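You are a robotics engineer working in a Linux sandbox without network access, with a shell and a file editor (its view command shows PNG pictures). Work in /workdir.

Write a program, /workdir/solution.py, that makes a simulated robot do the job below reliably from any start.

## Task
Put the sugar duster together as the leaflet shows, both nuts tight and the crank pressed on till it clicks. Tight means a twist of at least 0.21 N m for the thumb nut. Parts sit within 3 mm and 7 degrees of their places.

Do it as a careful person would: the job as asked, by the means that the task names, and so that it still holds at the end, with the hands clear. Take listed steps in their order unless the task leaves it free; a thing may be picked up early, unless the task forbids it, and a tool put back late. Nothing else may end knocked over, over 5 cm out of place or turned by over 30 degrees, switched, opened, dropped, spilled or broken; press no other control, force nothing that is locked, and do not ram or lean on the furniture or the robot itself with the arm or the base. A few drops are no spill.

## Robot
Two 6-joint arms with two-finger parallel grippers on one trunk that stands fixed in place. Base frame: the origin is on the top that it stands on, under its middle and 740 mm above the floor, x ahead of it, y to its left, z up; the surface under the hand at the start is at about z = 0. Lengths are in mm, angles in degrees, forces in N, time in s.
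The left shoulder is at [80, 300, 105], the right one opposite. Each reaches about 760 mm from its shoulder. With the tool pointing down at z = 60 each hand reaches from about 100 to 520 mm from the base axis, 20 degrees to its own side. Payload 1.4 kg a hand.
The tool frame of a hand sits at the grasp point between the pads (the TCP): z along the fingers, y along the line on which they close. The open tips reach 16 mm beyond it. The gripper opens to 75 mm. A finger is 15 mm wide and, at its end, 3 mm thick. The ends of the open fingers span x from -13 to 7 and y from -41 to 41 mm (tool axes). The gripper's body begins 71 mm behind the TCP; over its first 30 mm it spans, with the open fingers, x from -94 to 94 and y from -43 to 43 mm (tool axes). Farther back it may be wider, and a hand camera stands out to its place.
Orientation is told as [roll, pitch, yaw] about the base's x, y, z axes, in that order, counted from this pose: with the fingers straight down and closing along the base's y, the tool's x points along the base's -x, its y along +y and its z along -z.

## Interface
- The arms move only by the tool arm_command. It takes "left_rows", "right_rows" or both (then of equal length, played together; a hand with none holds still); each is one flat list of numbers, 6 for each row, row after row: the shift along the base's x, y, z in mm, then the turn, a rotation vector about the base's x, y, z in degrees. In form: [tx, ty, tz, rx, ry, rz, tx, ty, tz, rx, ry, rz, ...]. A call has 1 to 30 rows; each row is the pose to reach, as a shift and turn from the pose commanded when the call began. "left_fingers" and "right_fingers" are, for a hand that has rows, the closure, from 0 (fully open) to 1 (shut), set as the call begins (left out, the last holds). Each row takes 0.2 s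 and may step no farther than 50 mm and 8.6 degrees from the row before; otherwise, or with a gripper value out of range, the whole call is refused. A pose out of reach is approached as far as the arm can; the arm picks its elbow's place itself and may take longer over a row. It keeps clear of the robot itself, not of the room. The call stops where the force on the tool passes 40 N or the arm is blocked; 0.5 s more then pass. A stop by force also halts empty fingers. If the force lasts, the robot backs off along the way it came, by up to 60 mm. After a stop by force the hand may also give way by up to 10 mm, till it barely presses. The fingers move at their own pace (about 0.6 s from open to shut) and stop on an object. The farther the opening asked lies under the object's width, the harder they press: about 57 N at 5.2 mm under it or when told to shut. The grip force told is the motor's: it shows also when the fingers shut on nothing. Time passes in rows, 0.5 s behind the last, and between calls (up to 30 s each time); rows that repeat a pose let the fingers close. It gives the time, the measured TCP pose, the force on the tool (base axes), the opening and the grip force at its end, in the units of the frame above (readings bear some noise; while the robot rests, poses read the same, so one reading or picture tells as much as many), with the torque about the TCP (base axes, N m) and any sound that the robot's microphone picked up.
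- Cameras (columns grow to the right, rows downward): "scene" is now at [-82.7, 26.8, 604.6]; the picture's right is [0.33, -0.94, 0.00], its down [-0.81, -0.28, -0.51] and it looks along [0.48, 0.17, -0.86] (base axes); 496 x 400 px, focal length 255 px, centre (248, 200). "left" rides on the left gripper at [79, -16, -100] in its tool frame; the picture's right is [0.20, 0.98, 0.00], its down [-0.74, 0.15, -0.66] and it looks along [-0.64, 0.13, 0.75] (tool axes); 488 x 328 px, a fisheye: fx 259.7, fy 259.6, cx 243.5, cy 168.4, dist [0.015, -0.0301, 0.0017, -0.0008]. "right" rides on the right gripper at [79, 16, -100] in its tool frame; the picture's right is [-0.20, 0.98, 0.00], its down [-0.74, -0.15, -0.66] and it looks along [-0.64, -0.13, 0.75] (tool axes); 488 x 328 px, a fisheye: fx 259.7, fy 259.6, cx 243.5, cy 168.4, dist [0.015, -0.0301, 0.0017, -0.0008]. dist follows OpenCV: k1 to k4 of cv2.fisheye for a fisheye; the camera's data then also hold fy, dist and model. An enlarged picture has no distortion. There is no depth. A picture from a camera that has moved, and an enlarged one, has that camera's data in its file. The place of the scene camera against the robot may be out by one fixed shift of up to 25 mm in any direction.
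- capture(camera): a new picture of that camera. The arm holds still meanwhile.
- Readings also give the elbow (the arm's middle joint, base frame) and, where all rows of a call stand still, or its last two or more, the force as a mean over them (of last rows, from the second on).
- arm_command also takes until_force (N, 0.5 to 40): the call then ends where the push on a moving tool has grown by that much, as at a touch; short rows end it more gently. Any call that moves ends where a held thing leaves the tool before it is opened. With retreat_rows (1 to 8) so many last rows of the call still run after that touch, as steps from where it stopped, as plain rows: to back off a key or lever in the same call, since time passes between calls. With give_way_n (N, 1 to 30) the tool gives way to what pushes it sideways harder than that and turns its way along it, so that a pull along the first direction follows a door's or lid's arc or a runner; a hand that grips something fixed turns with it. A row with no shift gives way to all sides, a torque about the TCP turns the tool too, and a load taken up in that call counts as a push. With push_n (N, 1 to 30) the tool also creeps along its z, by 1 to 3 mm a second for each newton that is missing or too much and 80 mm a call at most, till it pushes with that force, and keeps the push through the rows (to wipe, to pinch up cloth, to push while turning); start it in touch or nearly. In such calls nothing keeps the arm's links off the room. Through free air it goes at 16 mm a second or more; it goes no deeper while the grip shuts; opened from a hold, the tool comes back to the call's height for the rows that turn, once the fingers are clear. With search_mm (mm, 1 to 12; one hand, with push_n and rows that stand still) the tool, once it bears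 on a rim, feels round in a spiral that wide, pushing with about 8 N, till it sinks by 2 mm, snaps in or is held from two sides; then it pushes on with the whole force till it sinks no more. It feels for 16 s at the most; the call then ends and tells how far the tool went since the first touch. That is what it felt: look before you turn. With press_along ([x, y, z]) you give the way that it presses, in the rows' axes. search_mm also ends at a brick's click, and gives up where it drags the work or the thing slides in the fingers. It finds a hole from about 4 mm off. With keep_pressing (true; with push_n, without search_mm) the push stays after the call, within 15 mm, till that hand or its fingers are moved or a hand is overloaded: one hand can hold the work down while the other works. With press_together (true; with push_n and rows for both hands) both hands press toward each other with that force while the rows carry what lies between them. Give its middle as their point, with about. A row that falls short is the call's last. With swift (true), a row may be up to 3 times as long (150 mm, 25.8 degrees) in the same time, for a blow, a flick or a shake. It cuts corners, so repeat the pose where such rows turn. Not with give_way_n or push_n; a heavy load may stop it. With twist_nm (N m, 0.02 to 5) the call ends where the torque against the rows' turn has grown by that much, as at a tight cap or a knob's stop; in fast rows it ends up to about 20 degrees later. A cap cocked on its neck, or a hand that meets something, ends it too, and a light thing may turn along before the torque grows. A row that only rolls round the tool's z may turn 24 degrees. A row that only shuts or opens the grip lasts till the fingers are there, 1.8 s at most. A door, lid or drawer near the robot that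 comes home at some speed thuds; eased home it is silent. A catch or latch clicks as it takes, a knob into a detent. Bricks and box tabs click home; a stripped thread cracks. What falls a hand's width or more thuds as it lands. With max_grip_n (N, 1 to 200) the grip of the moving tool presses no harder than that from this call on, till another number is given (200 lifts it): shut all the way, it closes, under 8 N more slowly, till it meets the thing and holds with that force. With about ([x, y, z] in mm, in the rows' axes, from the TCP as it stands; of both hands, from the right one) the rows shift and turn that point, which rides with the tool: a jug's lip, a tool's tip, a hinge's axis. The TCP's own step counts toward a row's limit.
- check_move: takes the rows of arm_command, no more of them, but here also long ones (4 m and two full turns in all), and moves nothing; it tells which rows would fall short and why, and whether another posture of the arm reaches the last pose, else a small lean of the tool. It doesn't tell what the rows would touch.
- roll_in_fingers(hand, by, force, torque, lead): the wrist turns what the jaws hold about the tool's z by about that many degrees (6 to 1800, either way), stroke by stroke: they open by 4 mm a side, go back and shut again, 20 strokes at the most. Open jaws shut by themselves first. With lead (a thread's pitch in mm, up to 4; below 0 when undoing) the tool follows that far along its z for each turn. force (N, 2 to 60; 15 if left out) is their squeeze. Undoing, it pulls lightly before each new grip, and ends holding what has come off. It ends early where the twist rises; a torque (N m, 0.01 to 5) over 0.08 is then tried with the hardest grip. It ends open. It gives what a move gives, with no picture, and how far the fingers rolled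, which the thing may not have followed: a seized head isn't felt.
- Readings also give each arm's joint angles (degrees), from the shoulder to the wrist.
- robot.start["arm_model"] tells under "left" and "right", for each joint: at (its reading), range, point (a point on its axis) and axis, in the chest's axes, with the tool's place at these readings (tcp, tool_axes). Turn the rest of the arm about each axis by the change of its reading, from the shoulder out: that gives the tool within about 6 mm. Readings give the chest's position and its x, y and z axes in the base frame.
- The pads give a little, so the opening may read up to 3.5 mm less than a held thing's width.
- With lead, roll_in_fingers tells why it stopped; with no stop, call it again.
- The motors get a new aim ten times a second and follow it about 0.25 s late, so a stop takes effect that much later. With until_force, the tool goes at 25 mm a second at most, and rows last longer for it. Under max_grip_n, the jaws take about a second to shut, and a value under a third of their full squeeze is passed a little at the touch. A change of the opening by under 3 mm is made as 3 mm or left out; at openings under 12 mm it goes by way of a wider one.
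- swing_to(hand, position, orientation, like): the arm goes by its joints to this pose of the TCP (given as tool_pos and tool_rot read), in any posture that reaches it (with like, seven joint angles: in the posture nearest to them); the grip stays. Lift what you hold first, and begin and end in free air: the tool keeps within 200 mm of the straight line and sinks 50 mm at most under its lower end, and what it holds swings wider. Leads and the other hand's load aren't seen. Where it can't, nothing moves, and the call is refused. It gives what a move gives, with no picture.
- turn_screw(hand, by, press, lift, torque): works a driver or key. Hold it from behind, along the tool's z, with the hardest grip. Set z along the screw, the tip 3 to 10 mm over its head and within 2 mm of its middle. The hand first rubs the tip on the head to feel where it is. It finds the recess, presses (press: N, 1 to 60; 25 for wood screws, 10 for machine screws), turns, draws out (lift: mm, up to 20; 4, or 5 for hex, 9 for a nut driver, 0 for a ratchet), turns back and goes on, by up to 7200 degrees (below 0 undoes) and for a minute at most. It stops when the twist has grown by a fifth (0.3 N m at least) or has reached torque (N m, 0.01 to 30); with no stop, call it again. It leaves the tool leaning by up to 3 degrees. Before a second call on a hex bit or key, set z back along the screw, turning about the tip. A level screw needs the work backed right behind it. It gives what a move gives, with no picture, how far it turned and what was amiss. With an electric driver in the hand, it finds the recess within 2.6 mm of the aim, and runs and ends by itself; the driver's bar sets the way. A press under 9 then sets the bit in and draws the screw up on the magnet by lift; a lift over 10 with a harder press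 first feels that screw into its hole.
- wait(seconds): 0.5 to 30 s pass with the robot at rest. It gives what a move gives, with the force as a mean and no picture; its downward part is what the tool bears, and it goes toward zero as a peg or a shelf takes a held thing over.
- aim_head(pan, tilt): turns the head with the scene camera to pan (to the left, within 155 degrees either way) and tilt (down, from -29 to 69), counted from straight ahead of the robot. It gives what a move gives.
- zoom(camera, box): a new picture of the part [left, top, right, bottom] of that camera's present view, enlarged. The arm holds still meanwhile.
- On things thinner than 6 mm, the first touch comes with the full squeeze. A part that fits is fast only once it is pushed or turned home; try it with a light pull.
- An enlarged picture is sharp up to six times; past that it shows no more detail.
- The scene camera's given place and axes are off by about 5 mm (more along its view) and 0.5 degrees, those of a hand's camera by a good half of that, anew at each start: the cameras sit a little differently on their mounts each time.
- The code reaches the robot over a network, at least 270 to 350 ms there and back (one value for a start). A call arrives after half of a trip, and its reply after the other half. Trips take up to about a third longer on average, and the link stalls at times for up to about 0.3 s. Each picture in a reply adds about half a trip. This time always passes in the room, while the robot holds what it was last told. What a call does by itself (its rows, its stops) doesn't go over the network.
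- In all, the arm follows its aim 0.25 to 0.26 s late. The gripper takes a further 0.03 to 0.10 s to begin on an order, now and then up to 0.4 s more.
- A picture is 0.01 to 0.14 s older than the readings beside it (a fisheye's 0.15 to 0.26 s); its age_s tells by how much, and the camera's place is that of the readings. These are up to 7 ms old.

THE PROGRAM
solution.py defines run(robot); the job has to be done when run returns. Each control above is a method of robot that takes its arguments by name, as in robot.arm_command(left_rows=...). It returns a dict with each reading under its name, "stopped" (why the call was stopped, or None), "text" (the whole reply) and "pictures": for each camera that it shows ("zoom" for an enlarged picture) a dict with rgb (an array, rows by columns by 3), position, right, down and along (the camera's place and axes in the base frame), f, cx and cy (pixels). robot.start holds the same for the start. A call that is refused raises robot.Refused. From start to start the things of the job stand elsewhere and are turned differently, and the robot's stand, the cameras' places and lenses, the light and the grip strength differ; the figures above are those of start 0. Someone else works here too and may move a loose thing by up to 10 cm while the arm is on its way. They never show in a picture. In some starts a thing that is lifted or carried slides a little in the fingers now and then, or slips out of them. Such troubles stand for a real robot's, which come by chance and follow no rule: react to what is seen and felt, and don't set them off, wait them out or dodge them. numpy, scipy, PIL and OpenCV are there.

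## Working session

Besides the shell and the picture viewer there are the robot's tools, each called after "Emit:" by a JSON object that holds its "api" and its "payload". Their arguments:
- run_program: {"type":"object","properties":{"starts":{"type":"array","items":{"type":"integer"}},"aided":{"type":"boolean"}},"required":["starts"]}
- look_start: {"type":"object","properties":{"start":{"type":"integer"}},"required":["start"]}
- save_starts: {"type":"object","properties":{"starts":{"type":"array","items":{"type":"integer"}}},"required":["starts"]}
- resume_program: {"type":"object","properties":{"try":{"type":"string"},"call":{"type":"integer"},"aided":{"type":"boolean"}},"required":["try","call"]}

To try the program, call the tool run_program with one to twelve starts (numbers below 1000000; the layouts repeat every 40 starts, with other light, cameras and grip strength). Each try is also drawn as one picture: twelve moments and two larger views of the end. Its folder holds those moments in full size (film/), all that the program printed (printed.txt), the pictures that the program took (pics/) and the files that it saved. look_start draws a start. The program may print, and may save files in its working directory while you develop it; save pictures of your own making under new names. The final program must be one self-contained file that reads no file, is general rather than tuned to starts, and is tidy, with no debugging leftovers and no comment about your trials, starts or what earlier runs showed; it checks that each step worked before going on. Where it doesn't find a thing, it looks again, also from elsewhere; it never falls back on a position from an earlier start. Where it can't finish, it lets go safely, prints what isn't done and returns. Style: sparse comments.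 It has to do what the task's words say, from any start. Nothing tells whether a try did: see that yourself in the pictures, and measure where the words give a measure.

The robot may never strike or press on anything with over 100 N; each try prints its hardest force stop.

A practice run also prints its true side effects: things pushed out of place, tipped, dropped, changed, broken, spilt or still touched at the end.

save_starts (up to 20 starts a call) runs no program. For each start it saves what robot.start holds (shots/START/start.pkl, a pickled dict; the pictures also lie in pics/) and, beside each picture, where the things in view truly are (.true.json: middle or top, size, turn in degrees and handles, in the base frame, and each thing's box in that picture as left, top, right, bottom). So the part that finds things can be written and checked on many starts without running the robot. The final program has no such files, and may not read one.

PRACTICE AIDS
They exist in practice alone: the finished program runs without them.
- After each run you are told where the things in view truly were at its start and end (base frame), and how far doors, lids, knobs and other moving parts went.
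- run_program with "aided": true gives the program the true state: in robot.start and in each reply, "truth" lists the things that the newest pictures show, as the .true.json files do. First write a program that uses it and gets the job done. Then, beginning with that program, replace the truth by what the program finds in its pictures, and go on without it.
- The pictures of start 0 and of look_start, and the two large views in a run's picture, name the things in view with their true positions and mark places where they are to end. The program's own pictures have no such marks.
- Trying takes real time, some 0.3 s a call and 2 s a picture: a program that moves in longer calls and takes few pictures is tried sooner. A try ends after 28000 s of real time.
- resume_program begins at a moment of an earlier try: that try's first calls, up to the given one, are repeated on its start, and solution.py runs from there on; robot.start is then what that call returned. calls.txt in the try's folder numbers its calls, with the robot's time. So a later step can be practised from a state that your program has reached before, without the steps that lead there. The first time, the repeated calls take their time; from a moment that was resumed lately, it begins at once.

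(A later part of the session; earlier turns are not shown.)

```bash
cd /workdir && cat src/e_find.py src/f_calib.py src/g_plan.py
```

```text
# ---------------------------------------------------------------- finding parts

@dataclass(eq=False)
class Find:
    thing: Thing
    view: View
    share: float
    count: int


def paint_share(view, kind, R, places):
    shares = [view.lookup(view.painted(colour), view.pixels(P @ R.T + places[:, None]), False).mean(1)
              for colour, P in kind.paint]
    return np.min(shares, axis=0)


def likely_places(view, kind, z, count):
    """Upright poses at which the part's edges and colours agree best with the picture."""
    step = 5 if kind.radius > 60 else 2.5
    yaws = np.arange(0, kind.symmetry, min(20, 700 / kind.radius)) if kind.symmetry else [0]
    u = np.mgrid[0:view.size[0]:step, 0:view.size[1]:step].reshape(2, -1).T
    places = view.ground(u, z + kind.height / 2) - [0, 0, kind.height / 2]
    cells = (u * 3 // view.size) @ [1, 3]
    near = (norm(places[:, :2], axis=1) < 950) & (places[:, 0] > -80)
    closeness = np.maximum(1 - view.edge_maps() / (1.6 * step), 0)
    closeness -= np.array([cv2.blur(layer, (41, 41)) for layer in closeness])
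    rated = []
    for yaw in yaws:
        R, chosen = turn(2, yaw), np.flatnonzero(near)
        chosen = chosen[paint_share(view, kind, R, places[chosen]) > .55]
        for cell in np.unique(cells[chosen]):
            here = places[chosen[cells[chosen] == cell]]
            T = pose(here.mean(0), R)
            P, D = kind.shape.seen(apply(inv(T), view.T[:3, 3]), 3)
            some = np.linspace(0, len(P) - 1, 56).astype(int)
            P, D = P[some] @ R.T, D[some] @ R.T
            score = view.lookup(closeness, view.pixels(P + here[:, None]), 0, view.directions(P + T[:3, 3], D)).mean(1)
            rated += [(score[i], upright(*here[i], yaw)) for i in np.argsort(-score)[:60] if score[i] > .2]
    best = []
    for _, T in sorted(rated, key=lambda entry: -entry[0]):
        if len(best) < count and all(norm((T - other)[:2, 3]) > 16 for other in best):
            best.append(T)
    return best


def find(view, kind, covers=(), heights=.5):
    """The parts of this kind that stand upright in the view."""
    finds, levels = [], {BASE: [0], BRIDGE: [12, 2.5], COLUMN: [4]}.get(kind, [2.5])
    group = [(kind.shape, pose())] + [(HOLDER.shape, pose())] * (kind is COLUMN)
    for T in [T for z in levels for T in likely_places(view, kind, z, 5 if kind in (NUT, COLUMN) else 3)]:
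        doubt = 2 + kind.radius / 20
        cov = spread(doubt, doubt, heights, .15, .15, min(12, 450 / kind.radius) if kind.symmetry else .01)
        match = Fit(view, group, T, cov, covers).best(.8, 2)
        if match.share > .45 and paint_share(view, kind, match.T[:3, :3], match.T[None, :3, 3])[0] > .55:
            finds.append(Find(Thing(kind, match.T), view, match.share, match.count))
    return finds


# ---------------------------------------------------------------- calibration

class Calibration:
    """Fits both arms' errors to their sightings of the base, which stands flat on the table."""

    def __init__(self, arms):
        self.arms, self.sightings, self.places = arms, [], []
        self.x, self.cov = np.zeros(2 * len(ARM_ERRORS)), spread(*ARM_ERRORS, *ARM_ERRORS)

    def base_is_near(self, T):
        self.places.append([*T[:2, 3], yaw_of(T)])
        self.x = np.r_[self.x, self.places[-1]]
        self.solve()

    def base(self):
        return upright(*self.x[-3:-1], 0, self.x[-1])

    def expect(self, arm, q, place):
        """The base as the camera should see it, the unknowns that bear on that, and its slopes by them."""
        n = len(ARM_ERRORS)
        index = np.r_[n * self.arms.index(arm) + np.arange(n), 2 * n + 3 * place + np.arange(3)]
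        seen = [inv(arm.camera(q, v[:n])) @ upright(*v[n:-1], 0, v[-1])
                for v in self.x[index] + np.r_[np.zeros((1, n + 3)), .01 * np.eye(n + 3)]]
        return seen[0], index, np.array([logm(inv(seen[0]) @ T) for T in seen[1:]]).T / .01

    def solve(self):
        centre = np.r_[np.zeros(2 * len(ARM_ERRORS)), np.ravel(self.places)]
        prior = np.r_[ARM_ERRORS, ARM_ERRORS, [18, 18, 2] * len(self.places)] ** -2.
        for _ in range(3):
            H, b = np.diag(prior), prior * (centre - self.x)
            for arm, q, place, T, weight in self.sightings:
                expected, index, J = self.expect(arm, q, place)
                e = logm(inv(expected) @ T)
                H[np.ix_(index, index)] += J.T @ weight @ J
                b[index] += J.T @ weight @ e
            self.cov = inv(H)
            self.x = self.x + self.cov @ b
        for arm, errors in zip(self.arms, self.x[:2 * len(ARM_ERRORS)].reshape(2, -1)):
            arm.errors = errors

    def sight(self, arm, view, covers):
        """Adds the view if the base is found in it where it can be."""
        place = len(self.places) - 1
        expected, index, J = self.expect(arm, arm.q, place)
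        floor = spread(.4, .4, .4, .08, .08, .08)
        cov = J @ self.cov[np.ix_(index, index)] @ J.T + 4 * floor
        match = Fit(view, [(BASE.shape, pose())], view.T @ expected, 2 * cov, covers).best(.8, 6)
        T = inv(view.T) @ match.T
        e = logm(inv(expected) @ T)
        if match.share < .7 or match.count < 150 or e @ np.linalg.solve(cov, e) > 40:
            return False
        weight = inv(inv(match.information + 1e-6 * np.eye(6)) + floor)
        self.sightings.append((arm, arm.q, place, T, weight))
        self.solve()
        return True


# ---------------------------------------------------------------- keeping clear

def finger_points():
    top, points = finger(1), []
    for k in np.linspace(0, 2, 15):
        i = min(int(k ** 1.5 / 2 ** .5), 1)
        ring = top[4 * i:4 * i + 4] + (k ** 1.5 / 2 ** .5 - i) * (top[4 * i + 4:4 * i + 8] - top[4 * i:4 * i + 4])
        for a, b in ((0, 2), (1, 3)):
            points += list(np.linspace(ring[a], ring[b], 2 + int(norm(ring[a] - ring[b]) / 14)))
    return np.array(points)


FINGER_POINTS = finger_points()
HAND_BALLS = np.array([(x, y, -78, 23) for x in (-80, -56, -32, -8) for y in (-28, 0, 28)]
                      + [(-44, 0, -115, 36), (-44, 0, -160, 40), (-82, 0, -105, 22)])
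CAMERA_BALLS = np.array([(86, -17, -109, 23)] + [(x, -12, -115, 13) for x in (-5, 15, 35, 55)])
RISES = [(0, 0), (-4, -2), (-2, -8), (-8, -4), (0, -18), (-14, -5), (-12, -14), (0, -35), (-24, -4), (-24, -18),
         (-12, -35), (-40, 0), (-40, -20)]  # of shoulder and elbow
PEDESTAL = Hull(np.r_[corners(24, 110, 0), corners(24, 110, 56), corners(54, 54, 62)])


def hand_balls(arm, T, opening, load=None):
    """The hand at this pose, and the points of its load, as rows of centre and radius."""
    fingers = np.c_[FINGER_POINTS + [0, opening / 2, 0], np.zeros(len(FINGER_POINTS))]
    hand = [fingers, fingers * [1, -1, 1, 1], HAND_BALLS, CAMERA_BALLS * [1, arm.side, 1, 1]]
    hand = np.vstack(hand if load is None else hand + [np.c_[load, np.zeros(len(load))]])
    return np.c_[apply(T, hand[:, :3]), hand[:, 3]]


def link_balls(arm, q):
    _, P, hinges = arm.chain(q + arm.errors[:6])
    centres = [*np.linspace(P[2], P[3], 6), P[4] + 62 * arm.side * hinges[4] + .3 * (P[3] - P[4])]
    return np.c_[centres + arm.errors[6:9], np.full(len(centres), 50)]


def balls(arm, q, opening, load=None):
    return np.r_[hand_balls(arm, arm.tool(q), opening, load), link_balls(arm, q)]


def own_gap(arm, q, opening):
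    """How much nearer to its upper arm and to either shoulder the robot would let the hand come."""
    if q[2] < 115 and q[0] < 55:
        return 99
    T, P, _ = arm.chain(q)
    hand, along = hand_balls(arm, T, opening), (P[2] - P[1]) / 264
    side = np.array([1, np.sign(T[1, 3]) * arm.side, 1])
    C = hand[:, :3] - P[1]
    gaps = [norm(hand[:, :3] * side - P[1], axis=1) - 49, PEDESTAL.distance(hand[:, :3] * side - arm.root[:3, 3]),
            norm(C - np.outer(np.clip(C @ along, 0, 264), along), axis=1) - 40]
    return (gaps - .7 * hand[:, 3]).min()


def clearances(sets, things, most=20):
    """The least distance of each set of balls to the table and to each of the things."""
    B = np.array(sets)
    flat = B.reshape(-1, 4)
    gaps = np.full((len(things) + 1, len(flat)), float(most))
    gaps[0] = np.minimum(flat[:, 2] - flat[:, 3], most)
    for gap, thing in zip(gaps[1:], things):
        box = thing.box()
        low, high = box.min(0) - most, box.max(0) + most
        near = np.flatnonzero(((flat[:, :3] + flat[:, 3:] > low) & (flat[:, :3] - flat[:, 3:] < high)).all(1))
        if len(near):
            gap[near] = np.minimum(thing.distance(flat[near, :3]) - flat[near, 3], most)
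    return gaps.reshape(len(gaps), *B.shape[:2]).min(2).T


def stance_costs(arm, stances, openings, things):
    """What speaks against each stance: tool poses to pass through, with the fingers working at the first."""
    costs = np.full(len(stances), np.inf)
    joints = [[arm.joints(T, exact=False) for T in stance] for stance in stances]
    leeway = np.array([min(arm.leeway(q) for q in qs) for qs in joints])
    own = np.array([min(own_gap(arm, q, openings[1]) for q in qs) if spare > 3 else 0 for qs, spare in zip(joints, leeway)])
    able = np.flatnonzero(own > 7)
    if len(able):
        sweep = np.linspace(*openings, 4)[:-1]
        gaps = clearances([np.vstack([hand_balls(arm, T, openings[1]) for T in stances[i]]
                                     + [hand_balls(arm, stances[i][0], opening) for opening in sweep]
                                     + [link_balls(arm, joints[i][0])]) for i in able], things)
        first = np.array([joints[i][0] for i in able])
        costs[able] = (np.where(gaps.min(1) > .8, .25 * (np.maximum(8 - gaps, 0) ** 2).sum(1), np.inf)
                       + .08 * np.maximum(14 - leeway[able], 0) ** 2 + .08 * np.maximum(22 - own[able], 0) ** 2
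                       + .03 * np.abs(first[:, 4] - 90) + .01 * np.abs(first[:, 5]))
    return costs


def steps(a, b):
    n = int(np.ceil(np.abs((b - a) / [3.5, 3.5, 4, 6, 6, 8]).max()))
    return list(np.linspace(a, b, n + 1)[1:])


def route(arm, start, goal, things, load=None, wanted=16):
    """Joint angles from the start to the goal, rising no more than the things ask for, and their least gap."""
    options = []
    for shoulder, elbow in RISES:
        rise = np.array([0, shoulder, elbow, -shoulder - elbow, 0, 0])
        high = [np.clip(q + rise, np.minimum(LOWEST + 4, q), np.maximum(HIGHEST - 4, q)) for q in (start, goal)]
        for way in high, [high[0], goal], [start, high[1]]:
            stops, path = [start, *way, goal], [start]
            for a, b in zip(stops, stops[1:]):
                path += steps(a, b)
            gaps = clearances([balls(arm, q, arm.opening, load) for q in path], things).min(1)
            gaps = np.minimum(gaps, [min(own_gap(arm, q, arm.opening) - 4, 10 * arm.leeway(q)) for q in path])
            between = gaps[1:-1].min(initial=99)
            options.append((between - min(wanted, gaps[0] - 1, gaps[-1] - 1), between - min(gaps[0] - 1, 0), path[1:]))
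            if options[-1][0] >= 0:
                return path[1:], options[-1][1]
    _, gap, path = max(options, key=lambda option: option[0])
    return path, gap
```

```bash
cd /workdir && cat src/h_bench.py
```

```text
# ---------------------------------------------------------------- the bench

FOLDED, PARKED = np.array([0., -30, 105, 10, 90, 0]), np.array([0., -30, 105, -60, 90, 0])
KIT = [RING, PAN, GRID, COLUMN, COLUMN, BRIDGE, NUT, NUT, COLLAR, TUBE, CUP, PADDLE, LID, BUSH, CRANK]
HEAD_AIMS = [(0, 47), (30, 47), (-30, 47), (-38, 68), (0, 68), (38, 68), (52, 47), (-52, 47)]
TRAY_SPOTS = [(40, 0), (-50, 60)]
HIDDEN_SPOTS = [(85, 90), (40, 290), (150, -10), (300, 260), (0, 420), (480, 150), (330, -50), (130, -220)]


def parked(arm):
    return np.abs(arm.q - PARKED).max() < 8


class Bench:
    """What is known of the things on the table, and the ways to look at them."""

    def __init__(self, robot):
        self.robot = robot
        self.arms = [Arm(robot, 'left'), Arm(robot, 'right')]
        self.calibration, self.head_shift = Calibration(self.arms), np.zeros(3)
        self.trunk = [Thing(POST, pose())] + [Thing(SHOULDER, arm.root) for arm in self.arms]
        self.base, self.room, self.load, self.last, self.tries = None, None, None, None, 0
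        self.loose, self.built, self.trays, self.holders, self.views = [], [], {}, [], []

    def furniture(self):
        return [*self.trays.values(), *self.holders, *([self.room] if self.room else [])]

    def things(self):
        return self.trunk + self.furniture() + self.loose + self.built

    def grounded(self, thing):
        """The thing's pose without the error in height and lean that a sighting leaves."""
        ground = {BRIDGE: 12}.get(thing.kind, self.ground_at(thing.T))
        return upright(*thing.T[:2, 3], ground, yaw_of(thing.T)) if abs(thing.T[2, 3] - ground) < 7 else thing.T

    def covers(self, arm=None, but=()):
        near = self.loose + self.built + self.holders + ([self.load.thing] if self.load else [])
        return (arm.fingers() if arm else []) + [t.item() for t in near if t not in but]

    def move_assembly(self, T):
        shift = T @ inv(self.base.T)
        for thing in self.built:
            thing.T = shift @ thing.T

    def park(self, arm):
        if not parked(arm):
            arm.follow(route(arm, arm.q, FOLDED, self.things())[0] + steps(FOLDED, PARKED), learn=False)
        if arm.adrift:
            arm.anchor()

    def park_idle(self):
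        for arm in self.arms:
            if not self.load or arm is not self.load.plan.arm:
                self.park(arm)

    def travel(self, arm, q, **options):
        self.park(self.arms[1 - self.arms.index(arm)])
        if arm.adrift and not self.load:
            self.park(arm)
        load = self.load and apply(self.load.T, self.load.thing.kind.shape.outline(np.array([0, 0, 999]), 12)[0])
        start = FOLDED if parked(arm) else arm.q
        path, gap = route(arm, start, q, self.things(), load)
        if gap < 0:
            raise Trouble('there is no clear way for the arm')
        arm.follow(steps(arm.q, start) + path or [q], hold=3, **options)

    def head_view(self, pan, tilt):
        self.robot.aim_head(pan=float(pan), tilt=float(tilt))
        picture = self.robot.zoom(camera='scene', box=[149, 120, 347, 280])['pictures']['zoom']
        R = axes(picture['right'], picture['down'], picture['along'])
        return View(picture, pose(self.head_shift + picture['position'], R))

    def vantages(self, arm, point, count):
        """Postures well over the table from which the hand camera has the point in view, lower ones if need be."""
        rng, options = np.random.default_rng(len(self.calibration.sightings) + self.tries), []
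        heading = np.degrees(np.arctan2(*(point - arm.root[:3, 3])[1::-1]))
        for width, floor in [(60, 160)] * 2000 + [(120, 130)] * 6000:
            R = tool_axes(heading + rng.uniform(-width, width), rng.uniform(-5, 45)) @ turn(2, rng.uniform(-width, width))
            sight = R @ [rng.uniform(-.45, -.2), rng.uniform(-width, width) / 300, .94] * rng.uniform(240, 420)
            q = arm.joints(pose(point - sight - R @ arm.mount[:3, 3], R), exact=False)
            if arm.leeway(q) < 5 or abs(q[4] - 90) > 55 or abs(q[0]) > 100:
                continue
            upper_arm = np.linspace(arm.root[:3, 3], arm.chain(q)[1][2], 8)
            blocked = norm(np.linspace(point, point - sight, 12)[:, None] - upper_arm, axis=2).min() < 75
            hand = balls(arm, q, 75)
            if (not blocked and hand[:, 2].min() > floor and own_gap(arm, q, 75) > 20
                    and clearances([hand], self.things(), 40).min() > 39):
                options.append(q)
                if len(options) == count:
                    break
        return options

    def visit(self, arm, options):
        """Goes to the first of the postures that has a clear way, and gives its number."""
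        for i, q in enumerate(options[:6]):
            try:
                self.travel(arm, q, opening=75)
                return i
            except Trouble:
                self.park(arm)

    def stand_over(self, arm, point):
        def cost(q):
            return norm(q - arm.q) / 200 + arm.camera(q)[2, 2] + norm(arm.camera(q)[:2, 3] - point[:2]) / 150
        return self.visit(arm, sorted(self.vantages(arm, point, 25), key=cost)) is not None

    def hand_views(self, arm, point, radius):
        return [arm.look(point + corners(radius * .7, radius * .7, 10))] if self.stand_over(arm, point) else []

    def nearest_first(self, point):
        return sorted(self.arms, key=lambda arm: norm(arm.root[:3, 3] - point))

    def calibrate(self, arm):
        """Sights the base from six postures that differ as much as they can."""
        options, seen = self.vantages(arm, self.base.T[:3, 3], 80), []
        for _ in range(min(len(options), 12)):
            middle = np.mean(options, axis=0)
            options.sort(key=lambda q: -norm(q - seen, axis=1).min() if seen else norm(q - middle))
            choice = self.visit(arm, options)
            if choice is None:
                break
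            q = options.pop(choice)
            view = arm.look(apply(self.calibration.base(), corners(125, 75, 14)), .08 if seen else .2)
            if self.calibration.sight(arm, view, arm.fingers()):
                seen.append(q)
            elif self.follow_base():
                self.calibration.base_is_near(self.base.T)
            if len(seen) == 6:
                break
        if len(seen) < 4:
            raise Trouble('the base was not found by the hand camera')

    def head_view_of(self, point):
        x, y, z = point - [-60, 0, 620]
        return self.head_view(np.degrees(np.arctan2(point[1], point[0] + 10)), min(68, np.degrees(np.arctan2(-z, np.hypot(x, y)))))

    def assembly(self, firm=9):
        """The built parts in the base's frame. Only the firm ones have edges; the later ones have much play."""
        return [(t.kind.shape if i < firm else Shape(t.kind.shape.solids), inv(self.base.T) @ t.T)
                for i, t in enumerate(self.built)]

    def head_on_base(self):
        self.park_idle()
        view, matches = self.head_view_of(self.base.T[:3, 3]), []
        for T in [self.base.T] + likely_places(view, BASE, 0, 4):
            T = upright(*T[:2, 3], 0, yaw_of(self.base.T) + wrap(yaw_of(T) - yaw_of(self.base.T), 180))
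            matches.append(Fit(view, self.assembly(), T, spread(8, 8, 1, .15, .15, 3)).best())
        return view, max(matches, key=lambda match: match.share * match.count)

    def follow_base(self):
        """Looks for the base with the head, and tells whether it has been moved."""
        _, best = self.head_on_base()
        shift = logm(inv(self.base.T) @ best.T)
        log('follow base %.2f/%d' % (best.share, best.count), shift)
        if best.share < .6 or norm(shift[:2]) < 10 and abs(shift[5]) < 3:
            return False
        self.move_assembly(upright(*best.T[:2, 3], 0, yaw_of(best.T)))
        return True

    def missing(self):
        kinds = list(KIT)
        for thing in self.loose + self.built[1:] + ([self.load.thing] if self.load else []):
            kinds.remove(thing.kind)
        return kinds

    def take_stock(self, views, arm=None):
        """Adds the missing parts that the views show."""
        finds = [f for view in views for kind in set(self.missing()) for f in find(view, kind, self.covers(arm))]
        self.views += views
        for f in sorted(finds, key=lambda f: -f.share * min(f.count, 32) - .01 * f.count):
            thing, middle = f.thing, f.thing.T[None, :3, 3] + [0, 0, 6]
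            taken = any(norm((t.T - thing.T)[:2, 3]) < 24 for t in self.loose)
            inside = any(t.distance(middle)[0] < 4 for t in self.trunk + self.built + [self.room] if t)
            if f.share > .6 and f.count > 24 and thing.kind in self.missing() and not taken and not inside:
                self.loose.append(thing)
                log('found', thing.kind.name, thing.T[:3, 3], '%.2f/%d' % (f.share, f.count))
                self.furnish(thing)

    def furnish(self, thing):
        """The bridge shows where its tray and the leaflet are, and so do the columns in their holders."""
        if thing.kind is BRIDGE:
            T = facing_away(upright(*thing.T[:2, 3], 0, yaw_of(thing.T) + 90)) @ pose((-118, 0, 0))
            if not self.room or norm(logm(inv(self.room.T) @ T) * [1, 1, 0, 0, 0, 3]) < 15:
                self.room, self.trays[HOPPER_TRAY] = Thing(ROOM, T), Thing(HOPPER_TRAY, T)
        if thing.kind is COLUMN and len(self.holders) < 2:
            self.holders.append(Thing(HOLDER, upright(*thing.T[:2, 3], 4, yaw_of(thing.T))))
            if len(self.holders) == 2:
                a, b = (t.T[:2, 3] for t in self.holders)
                T = facing_away(upright(*(a + b) / 2, 0, np.degrees(np.arctan2(*(a - b)[::-1])) + 90))
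                self.trays[PAN_TRAY] = Thing(PAN_TRAY, T @ pose((-125, 72.5, 0)))

    def see_tray(self, tray, views, doubt, arm=None):
        cov = spread(doubt, doubt, .5, .02, .02, doubt / 3)
        matches = [Fit(view, [(tray.kind.shape, pose())], tray.T, cov, self.covers(arm)).best(.7, 2) for view in views]
        best = max(matches, key=lambda match: match.share * match.count)
        log('  tray %.2f/%d' % (best.share, best.count), logm(inv(tray.T) @ best.T))
        if best.share > .45 and best.count > 30:
            tray.T = upright(*best.T[:2, 3], 0, yaw_of(best.T))

    def ground_at(self, T):
        """The height of what lies under this place: a tray's floor or the table."""
        on_tray = any((np.abs(apply(inv(t.T), T[:3, 3])[:2]) < TRAY_SIZES[kind]).all() for kind, t in self.trays.items())
        return 4 if on_tray else 0

    def search(self):
        """Looks with the hands at the trays and at the places that the head may not see, till no part is missing."""
        spots = [(self.nearest_first(tray.T[:3, 3])[0], apply(tray.T, [x, y, 0]))
                 for x, y in TRAY_SPOTS for tray in self.trays.values()]
        spots += [(arm, apply(arm.root, [x, y * arm.side, 0])) for x, y in HIDDEN_SPOTS for arm in self.arms]
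        for arm, point in spots:
            wanted = {kind in (RING, PAN, GRID, COLUMN, NUT) for kind in self.missing()}
            if (arm.side > 0) in wanted and not (self.room and self.room.distance(point[None])[0] < 60):
                log('search', arm.hand, point)
                self.take_stock(self.hand_views(arm, point, 170), arm)

    def settle(self):
        self.views = []
        for thing in self.loose:
            thing.T = self.grounded(thing)

    def look_again(self, point):
        """Looks for the missing parts near the point first, then everywhere."""
        self.park_idle()
        self.take_stock([self.head_view_of(point)])
        for arm in self.nearest_first(point):
            if self.missing():
                self.take_stock(self.hand_views(arm, point * [1, 1, 0], 150), arm)
        if self.missing():
            self.park_idle()
            self.take_stock([self.head_view(*aim) for aim in HEAD_AIMS])
            self.search()
        self.settle()

    def survey(self):
        self.park_idle()
        for aside, up in (0, 0), (14, 8), (-14, 14):
            views = [self.head_view(pan + aside, tilt - up) for pan, tilt in HEAD_AIMS]
            finds = [f for view in views for f in find(view, BASE, heights=12) if f.share > .65]
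            if finds:
                break
        else:
            raise Trouble('the base was not found')
        T = max(finds, key=lambda f: f.share * f.count).thing.T
        self.base = Thing(BASE, upright(*T[:2, 3], 0, yaw_of(T)))
        self.built, self.head_shift[2] = [self.base], -T[2, 3]
        for view in views:
            view.T = raised(view.T, -T[2, 3])
        self.take_stock(views)
        self.calibration.base_is_near(self.base.T)
        for arm in self.arms:
            self.calibrate(arm)
        shift = pose((self.calibration.base() - self.base.T)[:3, 3])
        log('shift', shift[:3, 3], self.head_shift)
        self.base.T, self.head_shift = self.calibration.base(), self.head_shift + shift[:3, 3]
        for thing in self.loose + self.furniture() + views:
            thing.T = shift @ thing.T
        for thing, arm in zip(self.trunk[1:], self.arms):
            thing.T = arm.root @ expm(arm.errors[6:12])
        self.trunk[0].T = pose(np.mean([arm.errors[6:9] for arm in self.arms], axis=0))
        self.search()
        for tray in self.trays.values():
            self.see_tray(tray, self.views, 6)
        self.settle()
```

```bash
cd /workdir && cat src/i_hands.py
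```

```text
# ---------------------------------------------------------------- picking up and putting down

TILTS = (15, 8, 22, 0, 27, 31, 35, 39, -8, 43, 45.5, 48, -16, -24, -31)


@dataclass
class Target:
    """Poses at which a part may end, and those relative to its end that it has to pass."""
    seats: list
    passes: list


@dataclass
class Plan:
    cost: float
    arm: Arm
    grip: Grip
    tool: np.ndarray  # in the frame of the part
    opening: float
    pick_turn: float
    seat: np.ndarray

    def hold(self, thing):
        """The part's pose, turned by its symmetry as the hand is to take it."""
        return upright(*thing.T[:3, 3], yaw_of(thing.T) + self.pick_turn)


@dataclass
class Load:
    thing: Thing
    plan: Plan
    origin: np.ndarray
    T: np.ndarray  # in the frame of the tool

    def held(self):
        return max(self.plan.grip.width - 7, 3) < self.plan.arm.opening < self.plan.grip.width + 1


def turns(kind):
    return np.arange(0, 360, kind.symmetry or 15)


def hover_height(kind, grip):
    return kind.height - grip.at[2] + 26


class Hands(Bench):
    def __init__(self, robot):
        super().__init__(robot)
        self.trying, self.failed = None, []  # tool poses of grips

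    def plan(self, thing, target, arms, staying=0):
        """The best way for one hand to take the thing to the target."""
        kind, best, stand = thing.kind, None, self.grounded(thing)
        others = [t for t in self.things() if t.kind.shape is not kind.shape or norm((t.T - thing.T)[:3, 3]) > 1]
        for arm, grip, tilt in itertools.product(arms, kind.grips, TILTS):
            for azimuth in grip.azimuths:
                G, cost = grip.tool(azimuth, tilt), grip.price + .12 * abs(tilt - 15) + .05 * abs(wrap(azimuth, 180))
                if best and cost > best.cost or tilt < 8 and azimuth % 180:
                    continue
                place = stance_costs(arm, [[S @ P @ G for P in target.passes] for S in target.seats],
                                     (grip.width, min(grip.width + 9, 75)), others)
                cost += place.min()
                for room, price in ((18, 0), (9, 5)):
                    if cost + price >= (best.cost if best else np.inf):
                        break
                    opening, up = min(grip.width + room, 75), hover_height(kind, grip)
                    stances = [[raised(spun(stand, a) @ G, h) for h in (0, up / 2, up)] for a in turns(kind)]
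                    pick = stance_costs(arm, stances, (grip.width, opening), others) + cost + price
                    pick += [sum(12 * (norm(logm(inv(T) @ s[0])) < 22) for T in self.failed) for s in stances]
                    pick += staying * np.array([min(norm(logm(inv(arm.tool()) @ s[2])[3:]), 30) for s in stances])
                    if pick.min() < (best.cost if best else np.inf):
                        best = Plan(pick.min(), arm, grip, G, opening, turns(kind)[pick.argmin()], target.seats[place.argmin()])
        return best

    def spot(self, arm, view, thing, doubt):
        """Corrects a standing thing's pose by the view, and tells whether it is there."""
        cov = spread(doubt, doubt, 1.5, .3, .3, thing.kind.yaw_doubt(doubt))
        match = Fit(view, [(thing.kind.shape, pose())], thing.T, cov, self.covers(arm, [thing])).best()
        log('  spot', thing.kind.name, '%.2f/%d' % (match.share, match.count), logm(inv(thing.T) @ match.T))
        if match.share > .5 and match.count > 25:
            thing.T = match.T
            return True
        return False

    def look_round(self, arm, thing):
        """Corrects the poses of the thing, its neighbours and its tray."""
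        view = arm.look(thing.box(45))
        if not self.spot(arm, view, thing, 7):
            self.loose.remove(thing)
            raise Trouble(f'the {thing.kind.name} is not where it was seen')
        self.furnish(thing)
        for other in self.loose:
            if other is not thing and norm((other.T - thing.T)[:2, 3]) < other.kind.radius + thing.kind.radius + 45:
                self.spot(arm, view, other, 4)
        for tray in self.trays.values():
            if tray.distance(thing.T[None, :3, 3])[0] < thing.kind.radius + 45:
                self.see_tray(tray, [view], 3, arm)

    def hover(self, thing, plan):
        up = hover_height(thing.kind, plan.grip)
        self.travel(plan.arm, plan.arm.joints(raised(plan.hold(thing), up) @ plan.tool), opening=plan.opening)

    def close_in(self, thing, plan):
        """Comes down from the hover till the open fingers stand round the thing."""
        arm, kind, G = plan.arm, thing.kind, inv(plan.tool)
        up, weights = hover_height(kind, plan.grip), np.array([.6, .6, .6, .4, .4, .5 if kind.symmetry else .1])
        arm.slide(raised(plan.hold(thing), up - 15) @ plan.tool, 4)
        if not self.spot(arm, arm.look(thing.box(6)), thing, 2):
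            raise Trouble(f'the {kind.name} is not where it was seen')
        arm.approach(G, plan.hold(thing), weights, [up - 19], 1)
        if up > 30:
            arm.slide(raised(plan.hold(thing), 5) @ plan.tool, 5)
        arm.approach(G, plan.hold(thing), weights, [0], 1)
        log('  at grip', arm.miss(G, plan.hold(thing)))

    def take(self, thing, target, plan):
        """Picks the thing up, by the plan or one that is better after a close look."""
        self.last, self.trying = thing, plan.hold(thing) @ plan.tool
        self.hover(thing, plan)
        self.look_round(plan.arm, thing)
        plan = self.plan(thing, target, [plan.arm], .2)
        if not plan:
            raise Trouble(f'the {thing.kind.name} cannot be taken as planned')
        arm, kind = plan.arm, thing.kind
        self.trying = plan.hold(thing) @ plan.tool
        log(kind.name, arm.hand, 'cost %.1f' % plan.cost, 'tilt %.0f' % lean_of(plan.tool @ pose(R=DOWN)), plan.opening, arm.reply['time_s'])
        if norm(logm(inv(arm.tool()) @ self.trying)[3:]) > 5 or abs(arm.opening - plan.opening) > 3:
            self.hover(thing, plan)
        self.close_in(thing, plan)
        load = Load(thing, plan, spun(thing.T, plan.pick_turn), inv(arm.tool()) @ spun(thing.T, plan.pick_turn))
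        arm.grip(0, max_grip_n=kind.squeeze)
        log('  opening', arm.opening, plan.grip.width)
        if not load.held():
            arm.grip(plan.opening, max_grip_n=200)
            raise Trouble(f'the {kind.name} was not caught')
        self.load = load
        self.loose.remove(thing)
        arm.slide(raised(arm.tool(), 32 if thing.T[2, 3] < 13 else max(32, target.passes[1][2, 3])), 5)
        self.see_load(2)

    def see_load(self, doubt=1., view=None):
        """Corrects the load's pose in the hand, where it may have slid."""
        load, arm, kind = self.load, self.load.plan.arm, self.load.thing.kind
        load.thing.T = arm.tool() @ load.T
        for doubt, view in (doubt, view), (6, None):
            if not load.held():
                break
            view = view or arm.look(load.thing.box(2 + 3 * doubt))
            cov = spread(*[1.5 * doubt] * 3, doubt, 1.5 * doubt, kind.yaw_doubt(1.5 * doubt))
            match = Fit(view, [(kind.shape, pose())], load.thing.T, cov, self.covers(arm, [load.thing])).best(.7, 5)
            log('  load %.2f/%d' % (match.share, match.count), logm(inv(load.thing.T) @ match.T))
            if match.share > .55:
                load.thing.T, load.T = match.T, inv(arm.tool()) @ match.T
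                return
        raise Trouble(f'the {kind.name} has slipped')

    def let_go(self, thing, plan):
        plan.arm.relax(min(plan.grip.width + 9, 75))
        plan.arm.slide(raised(plan.arm.tool(), hover_height(thing.kind, plan.grip) - 8), 5)

    def free_spots(self, kind):
        """Bare places between the arms, those within easy reach of both first."""
        self.park_idle()
        view, spots = self.head_view(0, 60), []
        for x, y in itertools.product(range(130, 480, 20), range(-260, 261, 20)):
            T = upright(x, y, self.ground_at(upright(x, y, 0)))
            disc = np.vstack([Thing(kind, T).box(border)[::2] for border in np.linspace(-kind.radius, 20, 6)])
            room = min(t.distance(disc + [0, 0, 4]).min() for t in self.things())
            if room > 3 and view.inside(view.pixels(disc)).all():
                cost = max(norm((T - arm.root)[:2, 3]) for arm in self.arms) - 2 * min(room, 20)
                spots.append((cost, T, view.tints(disc)))
        usual = {z: np.median(np.vstack([tints for _, T, tints in spots if T[2, 3] == z]), axis=0)
                 for z in {T[2, 3] for _, T, _ in spots}}
        return [T for _, T, tints in sorted(spots, key=lambda spot: spot[0])
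                if np.mean(norm(tints - usual[T[2, 3]], axis=1) < .1) > .95]

    def relay(self, thing, target):
        """Sets the thing down where a hand can take it on to its seat."""
        kind, tried = thing.kind, []
        for spot in self.free_spots(kind):
            if len(tried) > 11 or any(norm((spot - T)[:2, 3]) < 45 for T in tried):
                continue
            tried.append(spot)
            self.loose.remove(thing)
            rests = [spun(spot, a) for a in range(0, kind.symmetry or 1, 30)]
            onward = [self.plan(Thing(kind, T), target, self.arms) for T in rests]
            self.loose.append(thing)
            rest = Target([spun(T, a) for T, plan in zip(rests, onward) if plan and plan.cost < 25 for a in turns(kind)],
                          [pose(), pose((0, 0, 24))])
            plan = rest.seats and self.plan(thing, rest, self.arms)
            if plan:
                log('relay', kind.name, spot[:3, 3])
                self.take(thing, rest, plan)
                return self.put_down(self.load.plan.seat)
        raise Trouble(f'no hand can take the {kind.name} to its place')

    def put_down(self, T):
        load, arm = self.load, self.load.plan.arm
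        self.travel(arm, arm.joints(raised(T, 24) @ inv(load.T)))
        try:
            self.see_load()
        except Trouble:
            if not load.held():
                raise
        arm.slide(raised(T, 6) @ inv(load.T), 4)
        arm.approach(load.T, T, np.array([.1, .1, .3, .5, .5, .05]), [3], 1)
        arm.slide(raised(T, -3) @ inv(load.T), 2, learn=False)
        log('  put down', arm.miss(load.T, T))
        load.thing.T, self.load = T, None
        self.loose.append(load.thing)
        self.let_go(load.thing, load.plan)
        self.spot(arm, arm.look(load.thing.box(8)), load.thing, 3)

    def set_aside(self):
        """Puts the load back where it came from, or else on a bare place."""
        load, arm, kind = self.load, self.load.plan.arm, self.load.thing.kind
        for back in [True, False] if kind is not COLUMN and load.origin[2, 3] < 13 else [False]:
            spots = [load.origin] if back else self.free_spots(kind)[:40]
            rests = [spun(upright(*T[:3, 3], yaw_of(T)), a) for T in spots for a in turns(kind)]
            costs = stance_costs(arm, [[raised(T, h) @ inv(load.T) for h in (1, 24)] for T in rests],
                                 (arm.opening, min(arm.opening + 10, 75)), self.things())
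            if np.isfinite(costs).any():
                return self.put_down(rests[costs.argmin()])
        raise Trouble(f'there is no place to put the {kind.name} down')

    def fetch(self, thing, target):
        """Gets the thing into a hand that can bring it to the target."""
        plan = self.plan(thing, target, self.arms)
        if not plan:
            self.relay(thing, target)
            plan = self.plan(thing, target, self.arms)
        if not plan:
            raise Trouble(f'no hand can take the {thing.kind.name} to its place')
        self.take(thing, target, plan)
```

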